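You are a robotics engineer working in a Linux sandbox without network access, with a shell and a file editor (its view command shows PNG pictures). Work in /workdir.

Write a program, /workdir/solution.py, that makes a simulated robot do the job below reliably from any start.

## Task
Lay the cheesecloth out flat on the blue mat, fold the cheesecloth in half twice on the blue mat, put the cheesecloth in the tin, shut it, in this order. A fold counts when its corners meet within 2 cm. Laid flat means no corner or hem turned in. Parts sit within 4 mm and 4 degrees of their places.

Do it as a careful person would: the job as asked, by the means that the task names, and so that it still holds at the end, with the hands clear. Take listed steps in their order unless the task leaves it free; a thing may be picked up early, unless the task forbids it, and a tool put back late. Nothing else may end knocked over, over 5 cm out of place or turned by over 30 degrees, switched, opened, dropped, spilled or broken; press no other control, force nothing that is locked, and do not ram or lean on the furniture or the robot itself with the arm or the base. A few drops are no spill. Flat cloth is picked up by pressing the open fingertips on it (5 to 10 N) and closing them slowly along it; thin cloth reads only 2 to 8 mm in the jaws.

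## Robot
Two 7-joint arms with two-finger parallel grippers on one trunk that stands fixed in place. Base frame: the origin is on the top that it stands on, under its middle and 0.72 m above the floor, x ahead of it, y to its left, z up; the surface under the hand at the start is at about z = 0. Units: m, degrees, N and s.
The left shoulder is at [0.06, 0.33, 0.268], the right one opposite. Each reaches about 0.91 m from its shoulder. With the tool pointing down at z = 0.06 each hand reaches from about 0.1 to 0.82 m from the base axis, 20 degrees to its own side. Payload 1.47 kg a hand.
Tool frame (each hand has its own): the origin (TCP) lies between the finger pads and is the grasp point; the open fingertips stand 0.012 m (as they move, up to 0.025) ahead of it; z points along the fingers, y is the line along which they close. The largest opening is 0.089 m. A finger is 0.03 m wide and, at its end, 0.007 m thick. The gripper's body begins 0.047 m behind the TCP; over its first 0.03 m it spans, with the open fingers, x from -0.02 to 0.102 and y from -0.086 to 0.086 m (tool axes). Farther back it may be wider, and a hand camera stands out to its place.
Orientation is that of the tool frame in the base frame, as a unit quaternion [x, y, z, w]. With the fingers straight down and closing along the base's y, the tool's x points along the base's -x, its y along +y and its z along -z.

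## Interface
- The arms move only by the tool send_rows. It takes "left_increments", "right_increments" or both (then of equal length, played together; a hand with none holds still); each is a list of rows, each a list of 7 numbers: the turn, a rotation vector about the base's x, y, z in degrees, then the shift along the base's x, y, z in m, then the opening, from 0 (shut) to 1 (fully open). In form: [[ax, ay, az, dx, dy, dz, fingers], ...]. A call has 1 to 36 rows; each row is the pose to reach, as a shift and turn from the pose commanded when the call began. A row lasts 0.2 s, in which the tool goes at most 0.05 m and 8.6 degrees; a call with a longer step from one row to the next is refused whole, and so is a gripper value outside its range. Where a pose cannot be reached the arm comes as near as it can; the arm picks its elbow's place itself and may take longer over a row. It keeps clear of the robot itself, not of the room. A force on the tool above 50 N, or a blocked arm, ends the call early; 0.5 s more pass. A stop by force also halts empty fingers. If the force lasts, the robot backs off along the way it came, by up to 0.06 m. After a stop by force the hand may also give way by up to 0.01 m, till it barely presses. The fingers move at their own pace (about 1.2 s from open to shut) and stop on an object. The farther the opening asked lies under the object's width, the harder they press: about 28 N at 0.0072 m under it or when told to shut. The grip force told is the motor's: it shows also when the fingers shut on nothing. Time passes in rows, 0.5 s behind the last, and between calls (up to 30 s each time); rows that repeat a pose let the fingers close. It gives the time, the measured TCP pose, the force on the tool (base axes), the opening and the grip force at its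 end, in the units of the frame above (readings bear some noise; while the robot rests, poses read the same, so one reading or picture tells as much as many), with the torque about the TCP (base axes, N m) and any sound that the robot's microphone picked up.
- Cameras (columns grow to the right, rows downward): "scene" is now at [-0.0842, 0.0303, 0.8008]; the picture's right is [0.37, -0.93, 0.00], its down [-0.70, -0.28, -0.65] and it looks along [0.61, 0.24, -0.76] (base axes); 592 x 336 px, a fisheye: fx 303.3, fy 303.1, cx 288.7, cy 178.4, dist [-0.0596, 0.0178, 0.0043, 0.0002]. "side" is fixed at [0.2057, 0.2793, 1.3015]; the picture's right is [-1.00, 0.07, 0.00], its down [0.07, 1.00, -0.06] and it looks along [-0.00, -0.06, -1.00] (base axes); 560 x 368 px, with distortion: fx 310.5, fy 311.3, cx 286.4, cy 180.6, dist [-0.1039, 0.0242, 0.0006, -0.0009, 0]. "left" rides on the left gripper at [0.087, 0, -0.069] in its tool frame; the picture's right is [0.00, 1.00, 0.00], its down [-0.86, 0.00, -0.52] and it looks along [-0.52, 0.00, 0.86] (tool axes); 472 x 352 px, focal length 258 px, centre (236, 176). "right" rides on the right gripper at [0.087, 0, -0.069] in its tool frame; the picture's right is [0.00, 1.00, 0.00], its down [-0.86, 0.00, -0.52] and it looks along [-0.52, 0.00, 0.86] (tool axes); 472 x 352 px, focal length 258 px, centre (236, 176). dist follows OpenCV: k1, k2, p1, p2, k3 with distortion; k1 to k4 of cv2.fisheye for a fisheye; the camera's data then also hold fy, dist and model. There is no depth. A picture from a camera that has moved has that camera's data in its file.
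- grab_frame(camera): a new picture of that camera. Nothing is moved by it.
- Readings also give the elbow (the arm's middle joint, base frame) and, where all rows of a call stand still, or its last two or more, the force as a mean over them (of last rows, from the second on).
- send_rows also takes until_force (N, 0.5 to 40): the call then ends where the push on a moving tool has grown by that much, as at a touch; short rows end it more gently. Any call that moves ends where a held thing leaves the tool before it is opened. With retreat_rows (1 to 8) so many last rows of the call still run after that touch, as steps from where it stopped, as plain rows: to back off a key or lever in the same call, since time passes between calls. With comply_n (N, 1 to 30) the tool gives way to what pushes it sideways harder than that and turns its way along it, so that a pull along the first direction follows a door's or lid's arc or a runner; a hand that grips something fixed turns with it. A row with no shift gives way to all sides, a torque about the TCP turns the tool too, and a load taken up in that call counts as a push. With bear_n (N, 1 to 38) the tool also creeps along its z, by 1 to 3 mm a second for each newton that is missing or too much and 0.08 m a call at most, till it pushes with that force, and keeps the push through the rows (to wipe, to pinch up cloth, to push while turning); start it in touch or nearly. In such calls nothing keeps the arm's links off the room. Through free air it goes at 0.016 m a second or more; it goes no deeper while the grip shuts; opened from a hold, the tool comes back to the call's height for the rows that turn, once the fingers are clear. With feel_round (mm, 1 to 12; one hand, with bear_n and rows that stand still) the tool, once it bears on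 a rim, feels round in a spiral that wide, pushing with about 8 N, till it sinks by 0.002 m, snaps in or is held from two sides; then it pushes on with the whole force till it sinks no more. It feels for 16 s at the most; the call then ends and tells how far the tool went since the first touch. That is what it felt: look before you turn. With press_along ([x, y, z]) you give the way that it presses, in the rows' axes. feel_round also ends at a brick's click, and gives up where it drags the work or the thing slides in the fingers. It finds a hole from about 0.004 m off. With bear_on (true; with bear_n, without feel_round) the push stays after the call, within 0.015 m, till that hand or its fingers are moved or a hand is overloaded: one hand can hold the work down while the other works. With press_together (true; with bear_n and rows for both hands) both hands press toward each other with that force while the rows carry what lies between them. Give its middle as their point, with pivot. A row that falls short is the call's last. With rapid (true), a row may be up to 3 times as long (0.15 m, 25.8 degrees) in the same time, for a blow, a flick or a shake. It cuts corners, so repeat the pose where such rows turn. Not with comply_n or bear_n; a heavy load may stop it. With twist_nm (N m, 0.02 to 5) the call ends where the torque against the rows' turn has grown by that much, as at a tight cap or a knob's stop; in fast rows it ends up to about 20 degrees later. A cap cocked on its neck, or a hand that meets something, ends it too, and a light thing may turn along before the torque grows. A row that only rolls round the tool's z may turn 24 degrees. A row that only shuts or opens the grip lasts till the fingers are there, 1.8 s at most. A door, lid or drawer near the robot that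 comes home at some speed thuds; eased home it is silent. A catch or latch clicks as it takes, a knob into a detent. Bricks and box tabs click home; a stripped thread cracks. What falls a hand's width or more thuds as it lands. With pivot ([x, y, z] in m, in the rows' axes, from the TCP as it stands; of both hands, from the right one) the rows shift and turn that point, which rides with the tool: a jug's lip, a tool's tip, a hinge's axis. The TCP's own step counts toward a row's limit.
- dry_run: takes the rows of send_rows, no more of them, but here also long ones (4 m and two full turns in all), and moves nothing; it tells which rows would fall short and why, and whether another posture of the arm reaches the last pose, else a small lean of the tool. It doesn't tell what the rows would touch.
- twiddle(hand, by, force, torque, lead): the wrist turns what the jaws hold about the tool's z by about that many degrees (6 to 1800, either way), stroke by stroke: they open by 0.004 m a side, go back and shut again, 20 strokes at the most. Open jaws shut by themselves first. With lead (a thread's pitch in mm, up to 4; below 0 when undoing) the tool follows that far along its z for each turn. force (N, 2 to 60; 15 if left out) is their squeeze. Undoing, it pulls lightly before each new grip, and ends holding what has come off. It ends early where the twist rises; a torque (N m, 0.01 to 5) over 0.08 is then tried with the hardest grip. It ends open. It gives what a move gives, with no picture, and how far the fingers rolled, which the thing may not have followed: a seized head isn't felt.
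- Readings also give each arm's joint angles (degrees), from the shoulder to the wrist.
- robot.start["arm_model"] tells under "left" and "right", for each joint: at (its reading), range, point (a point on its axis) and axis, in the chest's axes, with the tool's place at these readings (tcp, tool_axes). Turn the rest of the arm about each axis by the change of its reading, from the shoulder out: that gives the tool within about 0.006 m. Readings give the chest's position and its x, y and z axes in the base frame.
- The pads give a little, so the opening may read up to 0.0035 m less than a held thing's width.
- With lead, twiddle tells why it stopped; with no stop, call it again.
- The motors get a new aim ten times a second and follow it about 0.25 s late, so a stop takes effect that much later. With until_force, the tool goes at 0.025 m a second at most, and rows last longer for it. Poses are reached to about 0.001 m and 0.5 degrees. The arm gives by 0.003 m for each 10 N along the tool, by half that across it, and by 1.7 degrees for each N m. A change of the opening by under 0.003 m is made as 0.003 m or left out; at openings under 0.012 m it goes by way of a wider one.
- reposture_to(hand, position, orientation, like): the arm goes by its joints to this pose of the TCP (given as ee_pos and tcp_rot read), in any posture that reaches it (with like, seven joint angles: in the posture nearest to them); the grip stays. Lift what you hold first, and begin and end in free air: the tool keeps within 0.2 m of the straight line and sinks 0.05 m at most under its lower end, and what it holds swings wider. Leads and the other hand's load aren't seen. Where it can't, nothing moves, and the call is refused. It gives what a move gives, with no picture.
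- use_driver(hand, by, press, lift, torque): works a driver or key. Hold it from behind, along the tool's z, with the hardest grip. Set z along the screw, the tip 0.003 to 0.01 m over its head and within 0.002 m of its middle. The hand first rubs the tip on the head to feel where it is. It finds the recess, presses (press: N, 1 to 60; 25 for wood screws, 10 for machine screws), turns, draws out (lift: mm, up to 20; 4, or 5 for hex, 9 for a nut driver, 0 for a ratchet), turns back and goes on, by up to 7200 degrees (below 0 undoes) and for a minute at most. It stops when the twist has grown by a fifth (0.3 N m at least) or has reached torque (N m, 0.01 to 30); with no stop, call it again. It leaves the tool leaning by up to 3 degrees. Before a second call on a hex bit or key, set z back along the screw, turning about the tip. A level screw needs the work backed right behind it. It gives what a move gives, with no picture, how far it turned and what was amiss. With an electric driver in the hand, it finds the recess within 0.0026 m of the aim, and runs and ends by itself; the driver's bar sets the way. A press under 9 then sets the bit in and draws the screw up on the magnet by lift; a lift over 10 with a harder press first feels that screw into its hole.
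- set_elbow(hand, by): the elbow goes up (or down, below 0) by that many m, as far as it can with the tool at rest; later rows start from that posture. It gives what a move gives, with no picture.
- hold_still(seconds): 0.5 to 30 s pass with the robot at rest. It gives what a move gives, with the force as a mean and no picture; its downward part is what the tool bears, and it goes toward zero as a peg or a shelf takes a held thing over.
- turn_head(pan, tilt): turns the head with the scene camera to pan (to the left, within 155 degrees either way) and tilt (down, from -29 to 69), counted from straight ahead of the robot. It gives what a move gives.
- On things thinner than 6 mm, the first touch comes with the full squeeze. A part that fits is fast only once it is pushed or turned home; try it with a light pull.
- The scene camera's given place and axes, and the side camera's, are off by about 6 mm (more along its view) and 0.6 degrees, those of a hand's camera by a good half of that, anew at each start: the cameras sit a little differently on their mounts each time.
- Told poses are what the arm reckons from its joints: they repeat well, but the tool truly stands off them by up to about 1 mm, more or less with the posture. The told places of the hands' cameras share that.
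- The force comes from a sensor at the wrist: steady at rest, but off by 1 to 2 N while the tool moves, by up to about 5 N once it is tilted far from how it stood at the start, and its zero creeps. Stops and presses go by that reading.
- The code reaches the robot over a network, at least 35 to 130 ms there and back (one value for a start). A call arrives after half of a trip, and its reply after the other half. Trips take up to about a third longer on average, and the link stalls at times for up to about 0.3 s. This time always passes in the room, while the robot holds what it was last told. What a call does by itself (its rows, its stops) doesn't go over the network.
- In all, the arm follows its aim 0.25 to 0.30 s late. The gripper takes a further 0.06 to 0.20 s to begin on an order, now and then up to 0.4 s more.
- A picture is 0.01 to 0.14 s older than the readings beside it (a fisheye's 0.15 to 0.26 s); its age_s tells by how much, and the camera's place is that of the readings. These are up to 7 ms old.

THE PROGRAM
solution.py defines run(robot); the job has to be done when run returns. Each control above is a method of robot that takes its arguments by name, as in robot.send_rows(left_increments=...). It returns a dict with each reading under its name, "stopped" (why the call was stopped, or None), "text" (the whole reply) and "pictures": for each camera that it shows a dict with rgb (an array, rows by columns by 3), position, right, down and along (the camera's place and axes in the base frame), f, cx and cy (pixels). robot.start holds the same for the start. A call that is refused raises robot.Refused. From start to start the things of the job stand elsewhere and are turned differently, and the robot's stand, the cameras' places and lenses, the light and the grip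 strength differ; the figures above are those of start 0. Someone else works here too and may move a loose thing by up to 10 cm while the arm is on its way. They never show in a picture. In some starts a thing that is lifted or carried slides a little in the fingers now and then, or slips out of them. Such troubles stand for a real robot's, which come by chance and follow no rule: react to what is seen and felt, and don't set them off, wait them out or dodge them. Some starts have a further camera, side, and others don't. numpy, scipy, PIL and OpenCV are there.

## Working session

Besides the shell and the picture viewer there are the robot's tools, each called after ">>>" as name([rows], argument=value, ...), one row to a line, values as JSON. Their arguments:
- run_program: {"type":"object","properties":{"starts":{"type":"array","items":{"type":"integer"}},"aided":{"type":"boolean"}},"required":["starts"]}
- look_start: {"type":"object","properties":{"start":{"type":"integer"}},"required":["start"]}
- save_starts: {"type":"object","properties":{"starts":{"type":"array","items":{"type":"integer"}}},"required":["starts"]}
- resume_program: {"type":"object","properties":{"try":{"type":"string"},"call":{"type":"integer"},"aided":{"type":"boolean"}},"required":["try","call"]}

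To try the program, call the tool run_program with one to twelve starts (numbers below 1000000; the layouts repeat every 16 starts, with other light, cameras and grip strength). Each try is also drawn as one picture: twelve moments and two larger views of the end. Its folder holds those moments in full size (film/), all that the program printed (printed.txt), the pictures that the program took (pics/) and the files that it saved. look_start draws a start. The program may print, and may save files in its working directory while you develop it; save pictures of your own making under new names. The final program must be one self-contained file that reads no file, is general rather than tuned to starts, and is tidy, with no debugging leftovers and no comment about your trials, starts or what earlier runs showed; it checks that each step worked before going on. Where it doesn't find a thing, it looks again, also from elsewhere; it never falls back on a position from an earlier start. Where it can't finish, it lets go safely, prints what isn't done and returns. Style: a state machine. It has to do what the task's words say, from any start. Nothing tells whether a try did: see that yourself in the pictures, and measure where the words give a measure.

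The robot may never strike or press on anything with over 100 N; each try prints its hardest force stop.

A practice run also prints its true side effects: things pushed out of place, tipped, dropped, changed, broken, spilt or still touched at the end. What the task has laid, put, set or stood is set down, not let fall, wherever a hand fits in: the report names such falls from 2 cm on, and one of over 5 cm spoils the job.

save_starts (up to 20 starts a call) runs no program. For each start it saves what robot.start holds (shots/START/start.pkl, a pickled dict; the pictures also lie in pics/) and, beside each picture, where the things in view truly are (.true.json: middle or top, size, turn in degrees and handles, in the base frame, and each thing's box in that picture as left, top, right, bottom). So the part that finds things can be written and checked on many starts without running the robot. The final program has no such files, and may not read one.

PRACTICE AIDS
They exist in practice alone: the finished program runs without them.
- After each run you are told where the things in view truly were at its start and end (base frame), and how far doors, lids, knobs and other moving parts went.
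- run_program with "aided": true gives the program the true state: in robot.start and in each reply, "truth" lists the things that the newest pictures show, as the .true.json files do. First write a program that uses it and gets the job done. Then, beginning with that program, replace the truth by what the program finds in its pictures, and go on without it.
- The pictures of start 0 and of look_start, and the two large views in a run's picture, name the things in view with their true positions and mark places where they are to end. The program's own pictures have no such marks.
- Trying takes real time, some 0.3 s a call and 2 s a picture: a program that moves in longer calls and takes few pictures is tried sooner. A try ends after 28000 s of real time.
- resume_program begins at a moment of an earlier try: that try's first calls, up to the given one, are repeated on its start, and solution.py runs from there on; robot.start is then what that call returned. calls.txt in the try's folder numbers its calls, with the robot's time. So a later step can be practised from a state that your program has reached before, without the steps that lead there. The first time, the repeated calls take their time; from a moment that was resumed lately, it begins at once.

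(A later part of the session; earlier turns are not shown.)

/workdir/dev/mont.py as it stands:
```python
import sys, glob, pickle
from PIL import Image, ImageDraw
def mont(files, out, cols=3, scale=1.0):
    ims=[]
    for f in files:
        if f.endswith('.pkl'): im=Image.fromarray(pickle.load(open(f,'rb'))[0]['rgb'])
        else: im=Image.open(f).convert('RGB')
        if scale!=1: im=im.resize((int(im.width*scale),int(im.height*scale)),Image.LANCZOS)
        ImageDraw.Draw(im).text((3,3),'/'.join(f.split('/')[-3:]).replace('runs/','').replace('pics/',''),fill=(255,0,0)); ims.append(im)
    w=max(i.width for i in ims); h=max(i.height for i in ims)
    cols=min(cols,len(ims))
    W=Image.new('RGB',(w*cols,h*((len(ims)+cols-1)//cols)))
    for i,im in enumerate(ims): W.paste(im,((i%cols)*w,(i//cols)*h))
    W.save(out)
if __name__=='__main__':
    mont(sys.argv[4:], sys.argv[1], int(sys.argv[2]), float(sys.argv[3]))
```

```bash
cd /workdir && python3 dev/mont.py /tmp/a.png 5 0.8 runs/014_start6/p01[5-9]*.pkl runs/014_start2/p01[4-8]*.pkl runs/014_start4/p01[4-8]*.pkl; grep "scoop\|fold_twice" runs/014_start6/moves.txt | cut -c1-210; grep -B5 -m1 "66 N" runs/014_start5/moves.txt | cut -c1-300; grep -n "def scoop" -A32 src_011/d_job.py src/x3.py | cut -c1-200 | head -80
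```

```text
167.9 +2.8 send_rows move<hover<scoop<fold_twice | l [0.405  0.0439 0.0594] -180 [0. 6.] g26.4 J[29, 12, 13, 128, -10, 45, 49] F[0.0, 0.0, -0.1]
167.9 +0.0 grab_frame picture<camera<scoop<fold_twice
169.3 +1.4 send_rows move<scoop<fold_twice | l [0.4047 0.0466 0.0096] -180 [-0.  6.] g26.4 J[30, 18, 12, 129, -13, 38, 51] F[0.0, -0.2, -0.1]
172.1 +2.8 send_rows scoop<fold_twice | l [0.4062 0.0582 0.0056] -181 [0. 6.] g7.2 J[28, 18, 11, 131, -13, 36, 50] F[-0.2, -1.3, 7.1]
173.4 +1.3 send_rows move<scoop<fold_twice | l [0.4045 0.0603 0.0316] -180 [-0.  6.] g2.0 J[28, 14, 12, 131, -11, 40, 48] F[0.0, 0.1, -0.1]
173.4 +0.0 grab_frame picture<snap<<lambda><fold_twice
177.7 +4.3 send_rows move<carry<fold_twice | l [0.4062 0.2615 0.0704] -180 [ -0. -14.] g2.0 J[13, -9, -9, 152, 21, 38, -13] F[-0.2, 0.2, 0.3]
177.7 +0.0 grab_frame picture<camera<fold_twice
179.7 +2.0 send_rows move<carry<fold_twice | l [0.4053 0.3079 0.0156] -180 [  0. -20.] g2.0 J[11, 2, -16, 151, 38, 34, -38] F[-0.1, 0.0, 0.7]
179.7 +0.0 grab_frame picture<snap<<lambda><fold_twice
181.4 +1.7 send_rows let_go<fold_twice | l [0.4052 0.3256 0.028 ] -181 [  0. -20.] g35.2 J[9, 0, -18, 151, 34, 37, -38] F[0.0, 0.2, 0.3]
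182.8 +1.4 send_rows move<withdraw<let_go<fold_twice | l [0.4049 0.3252 0.1176] -181 [-0.  0.] g35.2 J[6, -17, -5, 150, -2, 48, 2] F[0.1, -0.1, 0.0]
86.7 +1.6 send_rows move<hover<pinch<take_with_left | l [ 0.3841 -0.0647  0.0577] -115 [-0.  0.] g40.3 J[50, 19, 1, 118, 0, 43, 116] F[-0.5, 0.1, 0.0]
87.9 +1.2 send_rows move<pinch<take_with_left<take_side_corner | l [ 0.3829 -0.0643  0.0066] -115 [0. 0.] g40.3 J[50, 25, 0, 120, -1, 36, 117] F[-0.1, -0.2, 0.2]
96.3 +8.4 send_rows rub<pinch<take_with_left<take_side_corner | l [ 0.3894 -0.0677  0.0016] -114 [ 1. -1.] g3.6 J[50, 26, 0, 119, -1, 34, 116] F[4.2, -1.6, 8.1]
97.7 +1.4 send_rows move<pinch<take_with_left<take_side_corner | l [ 0.3854 -0.0633  0.0283] -115 [1. 0.] g2.4 J[50, 22, 0, 119, -1, 38, 117] F[12.5, -6.0, -1.9]
102.2 +4.5 send_rows move<carry<lay | l [0.4194 0.0901 0.2011] -147 [-0.  1.] g2.4 J[38, -6, -4, 124, -1, 63, 67] F[3.3, -8.4, -0.3] | r [ 0.4977 -0.0265  0.1957] -152 [-1.  2.] g2.4 J[3, 14, 34, 104, -7, 64, 12] F[-3.4, 8.5, 0.0]
105.5 +3.3 send_rows move<carry<lay | l [0.4392 0.1674 0.2542] -173 [8. 0.] g2.4 J[35, -19, -8, 130, -8, 62, 37] F[0.3, -5.4, -2.6] | r [0.4887 0.046  0.2513] -72 [-7.  1.] g3.1 J[8, 29, 43, 78, -13, 84, -59] F[-2.0, 8.5, 0.0] stopped in row 14 (left hand): the force on the tool passed its limit at 
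src/x3.py:6:def scoop(job, hand, edge, inward, take, clear, thick, force=7):
src/x3.py-7-    b = job.body
src/x3.py-8-    width = take + clear
src/x3.py-9-    tilt = math.degrees(math.asin(thick / (width + 0.007)))
src/x3.py-10-    place = edge + inward * (take - width / 2)
src/x3.py-11-    yaw = min((wrist_yaw(hand, place, heading(inward) + t) for t in (90, -90)), key=lambda y: abs(y + 180))
src/x3.py-12-    pose = Pose.tips_at([*place, MAT_TOP + thick + 0.003], yaw, inward * tilt)
src/x3.py-13-    b.go(hand, pose.moved(0.05 * UP), width / JAW)
src/x3.py-14-    b.move({hand: pose}, speed=0.1)
src/x3.py-15-    job.dev('poised', hand)
src/x3.py-16-    n = max(4, round(width / 0.004))
src/x3.py-17-    shares = [0, 0, *np.linspace(0, 1, n + 1)[1:], 1, 1]
src/x3.py-18-    b.call('send_rows', bear_n=force, **{hand + '_increments': [[0, 0, 0, *(inward * width / 2 * s).tolist(), 0, width / JAW * (1 - s)] for s in shares]})
src/x3.py-19-    b.grip[hand] = 0.0
src/x3.py-20-    b.move({hand: b.pose(hand).moved(0.03 * UP)})
src/x3.py-21-    print('scoop', take, clear, thick, 'gap', b.gap(hand))
src/x3.py-22-    job.dev('scooped', hand)
src/x3.py-23-    return yaw
src/x3.py-24-
src/x3.py-25-def ends(job):
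src/x3.py-26-    o = own(job.body)[:, :2]; o = o[np.argsort(o[:, 1])]
src/x3.py-27-    return o[:2].mean(0), o[2:].mean(0)
src/x3.py-28-
src/x3.py-29-def fold2(job):
src/x3.py-30-    b = job.body
src/x3.py-31-    c = job.see_cloth('left', np.array(truth(b, 'cheesecloth')['centre'][:2]), 0.36, [-180])
src/x3.py-32-    R, L = ends(job); w = direction(L - R); u = np.array([w[1], -w[0]])
src/x3.py-33-    o = own(b)[:, :2]; size = length(L - R)
src/x3.py-34-    R = R + w * ((o - R) @ w).min()
src/x3.py-35-    take, pitch, top = job.par[:3]
src/x3.py-36-    yaw = scoop(job, 'left', R - u * 0.073, w, take, 0.005, 0.0034)
src/x3.py-37-    S = b.pose('left').tips[:2]; reach = size - 2 * take
src/x3.py-38-    P = lambda t, z, p: Pose.tips_at([*(S + w * reach * t), z], yaw, -w * p)
```

View /tmp/a.png

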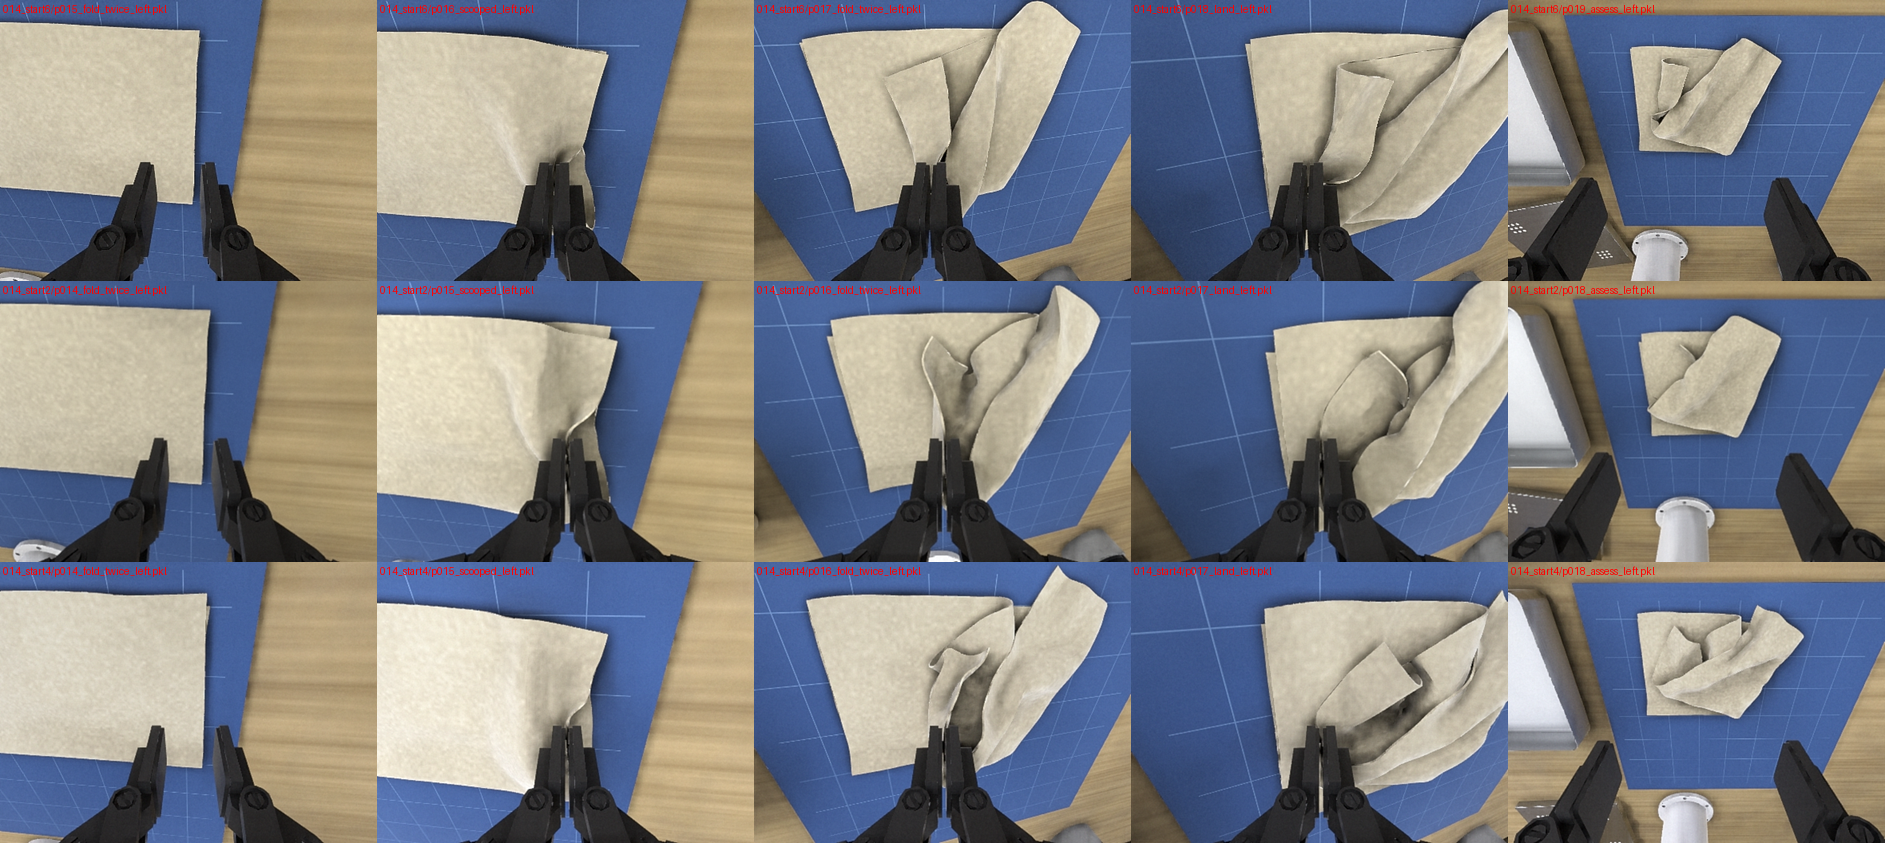

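```bash
cd /workdir && for n in 0 1 2 3 4 13; do echo "-- $n"; grep -i "scoop\|par" runs/011_start$n/log.txt | cut -c1-200 | head -4; grep "scoop" runs/011_start$n/moves.txt | grep -v grab | head -4| cut -c1-170; done; for n in 2 3 4; do grep "scoop" runs/014_start$n/moves.txt | grep -v grab | cut -c1-170; done; sed -n 38,95p src/x3.py
```

```text
-- 0
-- 1
-- 2
-- 3
-- 4
-- 13
175.7 +2.9 send_rows move<hover<scoop<fold_twice | l [0.357  0.0963 0.0595] -180 [0. 6.] g26.0 J[22, 0, 19, 143, -7, 41, 46] F[-0.7, -0.5, 0.4]
177.3 +1.6 send_rows move<scoop<fold_twice | l [0.3571 0.0979 0.0095] -180 [-0.  6.] g26.0 J[22, 8, 17, 144, -12, 32, 50] F[-0.2, -0.1, 0.8]
180.2 +2.9 send_rows scoop<fold_twice | l [0.3586 0.1102 0.0058] -180 [-0.  6.] g6.5 J[21, 8, 17, 146, -13, 31, 49] F[-0.3, -1.9, 7.7]
181.6 +1.4 send_rows move<scoop<fold_twice | l [0.3569 0.112  0.0324] -180 [-0.  6.] g1.9 J[20, 2, 18, 146, -9, 36, 46] F[-0.5, -0.1, 0.0]
178.8 +2.9 send_rows move<hover<scoop<fold_twice | l [0.3563 0.096  0.0593] -180 [-0.  7.] g22.9 J[22, 0, 19, 142, -7, 42, 46] F[-0.2, 0.9, 0.2]
181.1 +2.3 send_rows move<scoop<fold_twice | l [0.3543 0.0963 0.009 ] -180 [0. 6.] g22.9 J[22, 8, 18, 144, -14, 33, 52] F[0.0, 0.8, 0.1]
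184.6 +3.5 send_rows scoop<fold_twice | l [0.3557 0.1076 0.0048] -180 [0. 6.] g2.0 J[22, 8, 17, 146, -14, 31, 51] F[0.1, -0.6, 6.4]
185.5 +0.9 send_rows move<scoop<fold_twice | l [0.3539 0.1096 0.0314] -180 [0. 7.] g2.0 J[21, 3, 18, 146, -10, 36, 48] F[-0.6, 1.3, -0.1]
167.0 +2.1 send_rows move<hover<scoop<fold_twice | l [0.4055 0.0909 0.0589] -180 [-0.  5.] g29.2 J[23, 7, 14, 135, -9, 42, 43] F[0.4, 0.1, -0.3]
168.4 +1.4 send_rows move<scoop<fold_twice | l [0.4059 0.0925 0.0092] -180 [0. 5.] g29.2 J[23, 14, 12, 136, -13, 34, 46] F[0.3, 0.2, 0.0]
171.8 +3.4 send_rows scoop<fold_twice | l [0.4081 0.1077 0.0053] -180 [0. 6.] g2.0 J[22, 13, 12, 138, -14, 33, 45] F[1.7, 0.8, 6.8]
172.7 +0.9 send_rows move<scoop<fold_twice | l [0.4055 0.1083 0.0316] -180 [0. 6.] g2.0 J[22, 9, 13, 138, -11, 37, 43] F[0.1, 0.1, 0.1]
    P = lambda t, z, p: Pose.tips_at([*(S + w * reach * t), z], yaw, -w * p)
    job.carry({'left': P(0.2, top * 0.75, 0)}, {'left': P(0.5, top, pitch / 3)}, speed=0.1, wait=1)
    job.dev('mid', 'left')
    o2 = own(b)[:, :2]; L2 = o2[np.argsort(((o - L) ** 2).sum(1))[:2]].mean(0)
    E = L2 - u * 0.073 - w * take
    Q = lambda d, z, p: body_pose(b, [*(E - w * d), z], yaw, -w * p)
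    job.carry({'left': Q(0.05, top * 0.7, pitch * 0.7)}, {'left': Q(0.012, 0.04, pitch)}, {'left': Q(0.0, 0.018, pitch)}, speed=0.08, wait=1)
    job.dev('land', 'left')
    job.let_go(['left'], 0.45)
    job.w, job.u = w, u
    job.cloth = job.see_cloth('left', E - w * 0.05, 0.28, [-180])
    o = own(b); print('corners', (o - o.mean(0))[:, :2].round(3).tolist())
    return 'stow'

def body_pose(b, place, yaw, lean):
    for k in range(0, 40, 5):
        p = Pose.tips_at(place, yaw, lean - k * unit(azimuth('left', place)))
        if b.sound(b.model['left'].upright(p), 0.3): return p
    raise Setback('no pose')

def stow(job):
    b = job.body; c = job.cloth; w, u = job.w, job.u
    rel = c.edge - c.middle; band = np.abs(rel @ u) < 0.02
    E1 = c.middle + w * (rel[band] @ w).min()
    take = job.par[3]
    yaw = scoop(job, 'left', E1, w, take, 0.008, 0.0065)
    S = b.pose('left').tips[:2]; drop = 0.15 - take
    job.carry({'left': body_pose(b, [*(S + w * 0.04), 0.10], yaw, 0 * w)}, {'left': body_pose(b, [*(S + w * 0.10), drop + 0.08], yaw, 0 * w)}, speed=0.1, wait=2)
    job.dev('hung', 'left'); job.dev('hung', 'scene')
    tin = job.tin; v = unit(90)
    T = lambda y, z, p=0: body_pose(b, [*(tin + v * y), z], -180, v * p)
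    job.carry({'left': T(0.065, drop + 0.08)}, speed=0.12, wait=3)
    job.carry({'left': T(0.065, drop + 0.01)}, {'left': T(0.035, drop - 0.02)}, {'left': T(-0.02, 0.06, 5)}, {'left': T(-0.075 + take, 0.02, 10)}, speed=0.08, wait=1)
    job.dev('intin', 'left')
    job.let_go(['left'], 0.4)
    b.go('left', b.view_pose('left', tin, 0.3, [-180]), 1.0)
    job.dev('done', 'left')
    o = own(b); print('corners', (o - o.mean(0))[:, :2].round(3).tolist(), truth(b, 'cheesecloth')['centre'], truth(b, 'cheesecloth')['top_z'], tin)
    return None

def run(robot):
    if 'arm_model' not in robot.start:
        s = pickle.load(open('/workdir/shots/0/start.pkl', 'rb'))
        robot.start.setdefault('arm_model', s['arm_model']); robot.start.setdefault('chest position', s['chest position'])
    job = Job(robot); b = job.body
    job.par = {0: (0.021, 20, 0.10, 0.035), 3: (0.017, 0, 0.10, 0.03), 4: (0.025, 30, 0.07, 0.04), 13: (0.014, 20, 0.11, 0.025), 1: (0.021, 20, 0.07, 0.03)}[start_no()]
    mat = np.array({0: (0.325, 0.2), 3: (0.275, 0.25), 4: (0.325, 0.25), 13: (0.275, 0.15), 1: (0.225, 0.25)}[start_no()])
    job.mat_low, job.mat_high = mat - [0.19, 0.2], mat + [0.19, 0.2]; job.edge_x = mat[0] + 0.22; b.elbow_limit = mat[0] - 0.39
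    job.tin = mat + [0.077, 0.34]
    b.picture('left')
    state = 'fold2'
    try:
        while state:
            STATE[0] = state
            state = globals()[state](job) if state in globals() else getattr(job, state)()
    except Exception:
        log(traceback.format_exc()); print(traceback.format_exc()[-300:])
    print(STATE, round(time.time() - T0), os.getcwd())
```

```bash
cd /workdir && grep -l "scoop" runs/01[012]*/solution.py runs/01[012]*/log.txt runs/01[012]*/printed.txt 2>/dev/null | tr '\n' ' '; ls runs/012_start0 | tr '\n' ' '; echo; grep -v "^     C" runs/012_start0/log.txt | cut -c1-200 | tail -22; grep scoop runs/012_start0/moves.txt | grep -v grab | cut -c1-170; grep -h -i "pinch\|gap" runs/011_start*/log.txt | tail -30 | cut -c1-150; sed -n '/^def /,$p' src/x2.py | grep -n "def \|bear_n" | cut -c1-220
```

```text
runs/012_start0/solution.py runs/012_start0/log.txt runs/012_start0/printed.txt calls.txt film film.png log.txt moves.txt p001__left.pkl p002_fold2_left.pkl p003_poised_left.pkl p004_scooped_left.pkl p005_mid_left.pkl p006_land_left.pkl p007_fold2_left.pkl p008_poised_left.pkl p009_scooped_left.pkl p010_hung_left.pkl p011_hung_scene.pkl p012_intin_left.pkl p013_done_left.pkl pics printed.txt solution.py 
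121.2 pic 1  own [[0.43, 0.31, 0.007], [0.435, 0.312, 0.01], [0.438, 0.019, 0.005], [0.429, 0.013, 0.004]] open 0.52 top 0.018
124.0 pic 2 fold2 own [[0.43, 0.31, 0.007], [0.435, 0.312, 0.01], [0.438, 0.019, 0.005], [0.429, 0.013, 0.004]] open 0.52 top 0.018
     area 0.0470 wood -0.267
127.2 pic 3 poised own [[0.43, 0.31, 0.007], [0.435, 0.312, 0.01], [0.438, 0.019, 0.005], [0.429, 0.013, 0.004]] open 0.52 top 0.018
130.8 pic 4 scooped own [[0.43, 0.308, 0.007], [0.435, 0.31, 0.01], [0.432, 0.029, 0.048], [0.424, 0.026, 0.045]] open 0.47 top 0.05
133.5 pic 5 mid own [[0.43, 0.308, 0.007], [0.435, 0.31, 0.01], [0.433, 0.162, 0.113], [0.425, 0.16, 0.111]] open 0.32 top 0.117
136.8 pic 6 land own [[0.43, 0.308, 0.007], [0.435, 0.31, 0.01], [0.431, 0.298, 0.033], [0.423, 0.296, 0.034]] open 0.25 top 0.047
141.2 pic 7 fold2 own [[0.431, 0.308, 0.006], [0.435, 0.31, 0.009], [0.435, 0.306, 0.01], [0.425, 0.3, 0.011]] open 0.25 top 0.023
     area 0.0240 wood -0.270
143.9 pic 8 poised own [[0.431, 0.308, 0.006], [0.435, 0.31, 0.009], [0.435, 0.306, 0.01], [0.425, 0.3, 0.011]] open 0.25 top 0.023
148.4 pic 9 scooped own [[0.431, 0.33, 0.006], [0.435, 0.332, 0.009], [0.431, 0.316, 0.009], [0.426, 0.299, 0.009]] open 0.24 top 0.053
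151.7 pic 10 hung own [[0.419, 0.303, 0.043], [0.418, 0.31, 0.041], [0.416, 0.314, 0.067], [0.42, 0.315, 0.089]] open 0.08 top 0.215
151.7 pic 11 hung own [[0.419, 0.3, 0.043], [0.418, 0.306, 0.041], [0.416, 0.312, 0.067], [0.42, 0.314, 0.089]] open 0.08 top 0.215
159.7 pic 12 intin own [[0.478, 0.597, 0.007], [0.474, 0.606, 0.007], [0.47, 0.619, 0.007], [0.474, 0.601, 0.011]] open 0.23 top 0.041
166.4 pic 13 done own [[0.477, 0.6, 0.007], [0.473, 0.609, 0.007], [0.469, 0.621, 0.008], [0.474, 0.603, 0.012]] open 0.24 top 0.04
126.0 +2.0 send_rows move<go<scoop | l [0.361 0.021 0.059] -180 [-0.  6.] g25.5 J[31, 9, 16, 131, -9, 45, 54] F[0.2, -0.1, 0.4]
127.2 +1.2 send_rows move<scoop<fold2 | l [0.36  0.021 0.01 ] -180 [0. 6.] g25.5 J[35, 16, 12, 132, -12, 37, 58] F[-0.1, 0.1, 0.0]
129.9 +2.7 send_rows scoop<fold2<run | l [0.362 0.032 0.005] -180 [1. 6.] g3.2 J[34, 15, 12, 135, -13, 35, 57] F[-0.5, -1.9, 6.8]
130.8 +0.9 send_rows move<scoop<fold2 | l [0.36  0.035 0.031] -180 [0. 6.] g2.9 J[34, 11, 12, 135, -11, 39, 55] F[0.1, 0.2, 0.0]
142.8 +1.6 send_rows move<go<scoop | l [0.358 0.181 0.063] -180 [-0.  8.] g42.3 J[17, -9, 13, 152, -7, 41, 36] F[-0.3, -0.2, 0.1]
143.9 +1.1 send_rows move<scoop<stow | l [0.358 0.181 0.013] -180 [-0.  7.] g42.3 J[16, 0, 13, 153, -13, 31, 40] F[0.2, 0.2, 0.2]
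147.6 +3.7 send_rows scoop<stow<run | l [0.36  0.202 0.005] -180 [0. 7.] g3.5 J[14, 0, 12, 155, -14, 28, 38] F[0.2, -2.0, 6.1]
148.4 +0.8 send_rows move<scoop<stow | l [0.357 0.203 0.032] -180 [-0.  7.] g3.5 J[15, -5, 12, 155, -9, 34, 34] F[0.0, 0.4, -0.4]
TEST 0 0.135 7 0.45 0 4 1 gap 0.0032 z 0.004257848708612646
TEST 0 -0.08 10 0.45 0 0 0 gap 0.0029 z 0.005300999976000569
TEST 0 0.135 7 0.45 0 4 0 gap 0.0067 z 0.004169290812288437
TEST 0 -0.08 15 0.45 0 0 0 gap 0.0038 z 0.004802249889755399
TEST 0 0 15 0.7 10 0 0 gap 0.0035 z 0.007007372599206151
TEST 0 0.135 15 0.45 0 4 1 gap 0.0046 z 0.004268540644602244
TEST 0.065 -0.08 7 0.45 -10 0 0 gap 0.0038 z 0.006870053899698733
TEST 0 0 10 0.7 0 0 0 gap 0.0038 z 0.0045006499857003085
    job.pinch({h: (c + s * w * (0.15 - PINCH_IN), u, -90, 0) for h, s in zip(HANDS, (1, -1))})
  File "solution.py", line 503, in pinch
TEST 0 0.142 7 0.3 0 6 1 gap 0.002 z 0.006030171116303516
TEST 0 -0.08 3 0.45 0 0 0 gap 0.0023 z 0.004600249998500006
TEST -0.06 0 7 0.45 0 0 0 gap 0.002 z 0.004500249998500003
TEST 0 0.13 7 0.6 0 3 1 gap 0.0051 z 0.004437222232214762
TEST 0 0 7 0.9 0 0 0 gap 0.0031 z 0.00500124996875078
1:def park(job, hand):
5:def finish(job, end, y, span, yaws, way):
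22:def inspect(job):
27:def square(job):
32:def fold1(job):
52:def tests(job):
89:def run(robot):
```

```bash
cd /workdir && sed -n 52,88p src/x2.py | cut -c1-260; for n in 0 1 2 3 4 13; do grep -h -A1 "^TEST" runs/011_start$n/log.txt | grep -v "^--" | paste - - | cut -c1-250 | grep " 1 gap"; done; python3 dev/mont.py /tmp/a.png 5 0.8 runs/012_start0/p00[3-7]*.pkl runs/012_start0/p00[89]*.pkl runs/012_start0/p01[023]*.pkl
```

```text
def tests(job):
    b = job.body; c = job.cloth
    NL, FL, NR, FR = (c.corner_toward(unit(a)).tip for a in (135, 45, -135, -45))
    w = direction(NL + FL - NR - FR); u = np.array([w[1], -w[0]]); mid = (NL + FL + NR + FR) / 4
    last = 'left'
    for dx, dy, force, opening, lean, tilt, anchor in job.tests:
      try:
        h = 'left' if dy > 0 else 'right'
        if h != last: park(job, last)
        last = h
        p = mid + u * dx + w * dy
        pose = Pose.tips_at([*p, MAT_TOP + 0.006 + 0.015 * math.sin(math.radians(abs(lean)))], heading(u) - 180, u * lean - w * tilt)
        b.go(h, pose.moved(0.05 * UP), opening); b.move({h: pose}, speed=0.12)
        shift = -w * anchor * opening * JAW / 2
        job.rub([h], opening, 0.0, force, {h: shift})
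        down = b.pose(h)
        b.move({h: down.moved(0.05 * UP)})
        log('TEST', dx, dy, force, opening, lean, tilt, anchor, 'gap', b.gap(h), 'z', down.tips[2])
        print(dx, dy, force, opening, lean, tilt, anchor, 'gap', b.gap(h))
        job.dev('test', h)
        b.move({h: down.moved(0.003 * UP)}, speed=0.1)
        job.rub([h], 0.0, opening, min(force, 7), {h: -shift})
        b.move({h: b.pose(h).moved(0.06 * UP)})
        job.dev('undone', h)
      except Setback as e: print(e)
    if start_no() == 1:
        park(job, 'right'); b.go('left', Pose.tips_at([0.33, 0.33, 0.12], -180))
        here = b.pose('left')
        for yaw in (-180, -90):
          for x in (0.18, 0.16, 0.14):
            for lean in (0, 15, 30, 45):
                p = Pose.tips_at([x, 0.32, 0.02], yaw, (-lean, 0))
                r = b.call('dry_run', left_increments=[[*(p.rot * here.rot.inv()).as_rotvec(degrees=True).tolist(), *(p.pos - here.pos).tolist(), 0.5]])
                post = b.model['left'].upright(p)
                log('DRY', yaw, x, lean, post[0].round(0), post[1], r['text'][:300].replace('\n', ' '))
    return None
TEST 0 0.135 7 0.45 0 4 1 gap 0.0032 z 0.004257848708612646	130.6 pic 14 test own [[0.425, 0.292, 0.048], [0.42, 0.308, 0.053], [0.439, 0.026, 0.005], [0.43, 0.02, 0.004]] open 0.45 top 0.07
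TEST 0 0.142 7 0.3 0 6 1 gap 0.002 z 0.006030171116303516	137.9 pic 14 test own [[0.367, 0.357, 0.022], [0.366, 0.356, 0.026], [0.389, 0.066, 0.008], [0.38, 0.062, 0.004]] open 0.49 top 0.056
TEST 0 0.13 7 0.6 0 3 1 gap 0.0051 z 0.004437222232214762	146.7 pic 14 test own [[0.413, 0.344, 0.049], [0.423, 0.352, 0.054], [0.439, 0.07, 0.005], [0.431, 0.072, 0.004]] open 0.46 top 0.068
TEST 0 0.135 15 0.45 0 4 1 gap 0.0046 z 0.004268540644602244	142.6 pic 14 test own [[0.367, 0.23, 0.044], [0.376, 0.256, 0.054], [0.389, -0.021, 0.01], [0.381, -0.023, 0.004]] open 0.46 top 0.067
```

View /tmp/a.png

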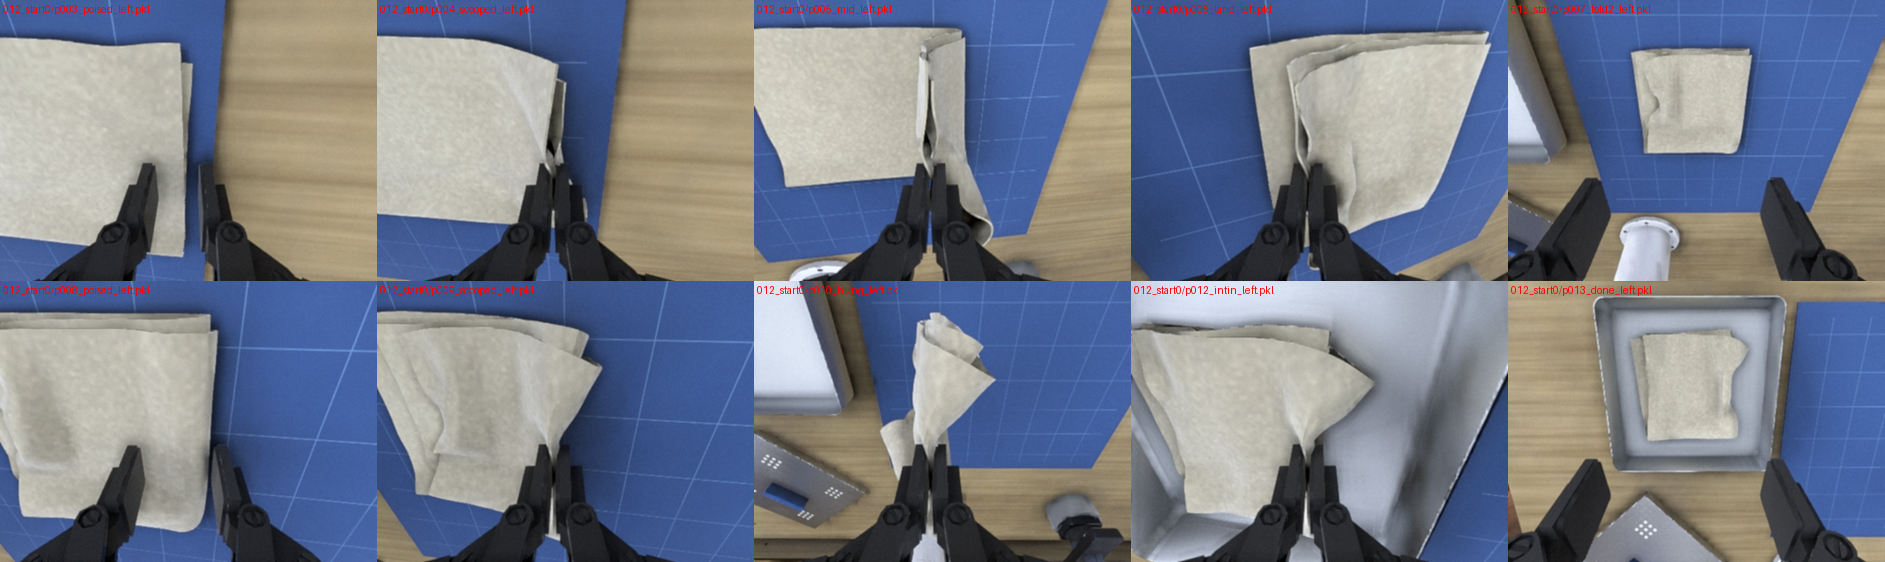

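```bash
cd /workdir && sed -n '/== assess/,/== lay/p' runs/014_start5/log.txt | head -24 | cut -c1-170; grep "draw_out\|halve" runs/014_start5/moves.txt | grep -v grab | head -19 | cut -c1-290 | sed 's/send_rows //; s/J\[[^]]*\]//g'; python3 dev/mont.py /tmp/a.png 4 0.8 runs/014_start5/p009* runs/014_start5/p01[0-2]*.pkl $(ls runs/014_start5/film/* | sed -n 5,8p)
```

```text
30.4 == assess (stage 0; call 18)
35.1 pic 9 assess own [[0.289, -0.142, 0.009], [0.271, -0.061, 0.001], [0.341, -0.014, 0.001], [0.516, -0.133, 0.012]] open 0.34 top 0.055
     B([ 0.372  -0.1214] yaw 137.3 0.2314 x 0.1852 top 0.0000) fill 0.712 sight 0.98 sides [0.209 0.109 0.19  0.11 ]
     C([ 0.3434 -0.0126] ang 87 out 94 run 49,39 sc 0.97)
     C([ 0.2732 -0.0543] ang 91 out 131 run 49,30 sc 0.74)
     C([ 0.3087 -0.1916] ang 96 out -146 run 30,14 sc 0.36)
35.1 == draw_out (stage 0; call 21)
     pinch {'right': 0.0019}
56.1 == halve (stage 0; call 27)
59.9 pic 10 halve own [[0.39, 0.09, 0.007], [0.305, 0.037, 0.001], [0.392, -0.175, 0.022], [0.393, -0.107, 0.001]] open 0.47 top 0.044
     B([ 0.3771 -0.0608] yaw 80.1 0.3010 x 0.1737 top 0.0000) fill 0.666 sight 0.77 sides [0.171 0.222 0.12  0.246]
     C([0.3915 0.0904] ang 88 out 103 run 70,109 sc 0.99)
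     C([0.306 0.038] ang 95 out 131 run 230,57 sc 0.94)
     C([0.4826 0.0335] ang 107 out 21 run 116,155 sc 0.41)
     pinch {'left': 0.0031}
     span 0.324
83.3 == take_side_corner (stage 0; call 39)
85.1 pic 11 take_side_corner own [[0.493, 0.195, 0.006], [0.391, 0.11, 0.004], [0.53, -0.069, 0.019], [0.354, -0.065, 0.004]] open 0.47 top 0.032
     B([ 0.4849 -0.025 ] yaw 149.0 0.2483 x 0.2010 top 0.0000) fill 0.615 sight 0.65 sides [0.113 0.198 0.211 0.191]
     C([ 0.3548 -0.0646] ang 91 out -159 run 195,130 sc 1.00)
     C([0.3997 0.0771] ang 89 out 142 run 33,22 sc 0.63)
     C([ 0.5162 -0.1635] ang 69 out -161 run 24,18 sc 0.10)
     pinch {'left': 0.0024}
97.7 == lay (stage 0; call 45)
37.4 +2.3 move<hover<pinch<draw_out | r [ 0.3537 -0.04    0.0567] -132 [-0.  0.] g40.8  F[-0.3, -0.4, -0.2]
38.6 +1.2 move<pinch<draw_out | r [ 0.3563 -0.0393  0.0073] -132 [ 0. -0.] g40.8  F[-0.3, 0.0, 0.2]
46.3 +7.7 rub<pinch<draw_out | r [ 0.3581 -0.0379  0.002 ] -132 [ 1. -0.] g2.4  F[0.5, -0.9, 7.5]
47.2 +0.9 move<pinch<draw_out | r [ 0.3524 -0.0403  0.0279] -132 [-0. -0.] g1.9  F[0.1, 0.1, -0.1]
52.2 +5.0 move<carry<draw_out | r [0.3799 0.1392 0.3505] -279 [0. 0.] g1.9  F[-0.1, 0.3, -0.1]
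56.1 +3.9 move<carry<draw_out | r [ 0.3802 -0.2495  0.0196] -279 [ 0. -0.] g1.9  F[0.0, 0.0, 0.0]
59.9 +3.8 reposture_to reposture<go<look<see_cloth<take_with_left<halve | l [0.364  0.0344 0.1862] -135 [11. 11.] g88.8  F[0.1, 0.2, -0.1]
62.7 +1.2 move<pinch<take_with_left<halve | l [0.4357 0.0477 0.0064] -123 [0. 0.] g40.3  F[0.1, 0.3, 0.0]
70.1 +7.4 rub<pinch<take_with_left<halve | l [0.4369 0.0461 0.004 ] -123 [0. 0.] g3.1  F[-1.1, -0.7, 7.2]
70.9 +0.8 move<pinch<take_with_left<halve | l [0.4342 0.0496 0.0281] -123 [-0. -0.] g3.1  F[0.0, 0.0, 0.0]
72.9 +2.0 move<carry<halve | l [0.35   0.1498 0.2606] -136 [ 0. -0.] g3.1  F[-0.3, -0.4, 0.1] | r [ 0.35   -0.1505  0.2604] -295 [0. 0.] g1.9  F[0.0, 1.0, 0.3]
74.4 +1.5 move<stretch<halve | l [0.3497 0.1619 0.2611] -136 [-0. -0.] g3.1  F[0.1, -2.1, -0.1] | r [ 0.3508 -0.1623  0.2607] -295 [-0.  0.] g1.9  F[-0.1, 2.3, -0.1] stopped in row 5 (left hand): the force on the tool 
76.0 +1.6 move<carry<halve | l [0.2402 0.1549 0.2598] -136 [-11.  10.] g3.1  F[0.1, -0.3, 0.2] | r [ 0.2392 -0.1549  0.2597] -295 [-11. -11.] g1.9  F[-0.1, 0.2, -0.2]
79.5 +3.5 move<carry<halve | l [0.5246 0.1545 0.0108] -136 [-0.  0.] g3.1  F[-0.1, 0.1, 0.5] | r [ 0.5253 -0.1546  0.012 ] -295 [-0.  0.] g1.9  F[0.0, 0.1, 0.1]
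82.1 +2.6 let_go<halve | l [0.5245 0.1546 0.0121] -136 [0. 0.] g49.2  F[-0.1, 0.1, 0.2]
83.3 +1.2 move<withdraw<let_go<halve | l [0.5248 0.1547 0.1021] -136 [0. 0.] g49.2  F[-0.1, 0.2, 0.1]
123.0 +3.8 reposture_to reposture<hover<pinch<draw_out | r [0.4114 0.2079 0.0967] 12 [-0. -0.] g88.8  F[0.0, -0.1, 0.1]
124.4 +1.4 move<hover<pinch<draw_out | r [0.4105 0.2075 0.0574] 13 [0. 0.] g40.3  F[-0.1, -0.1, 0.0]
125.6 +1.2 move<pinch<draw_out | r [0.4114 0.2075 0.0068] 12 [-0. -0.] g40.3  F[0.2, 0.2, 0.4]
```

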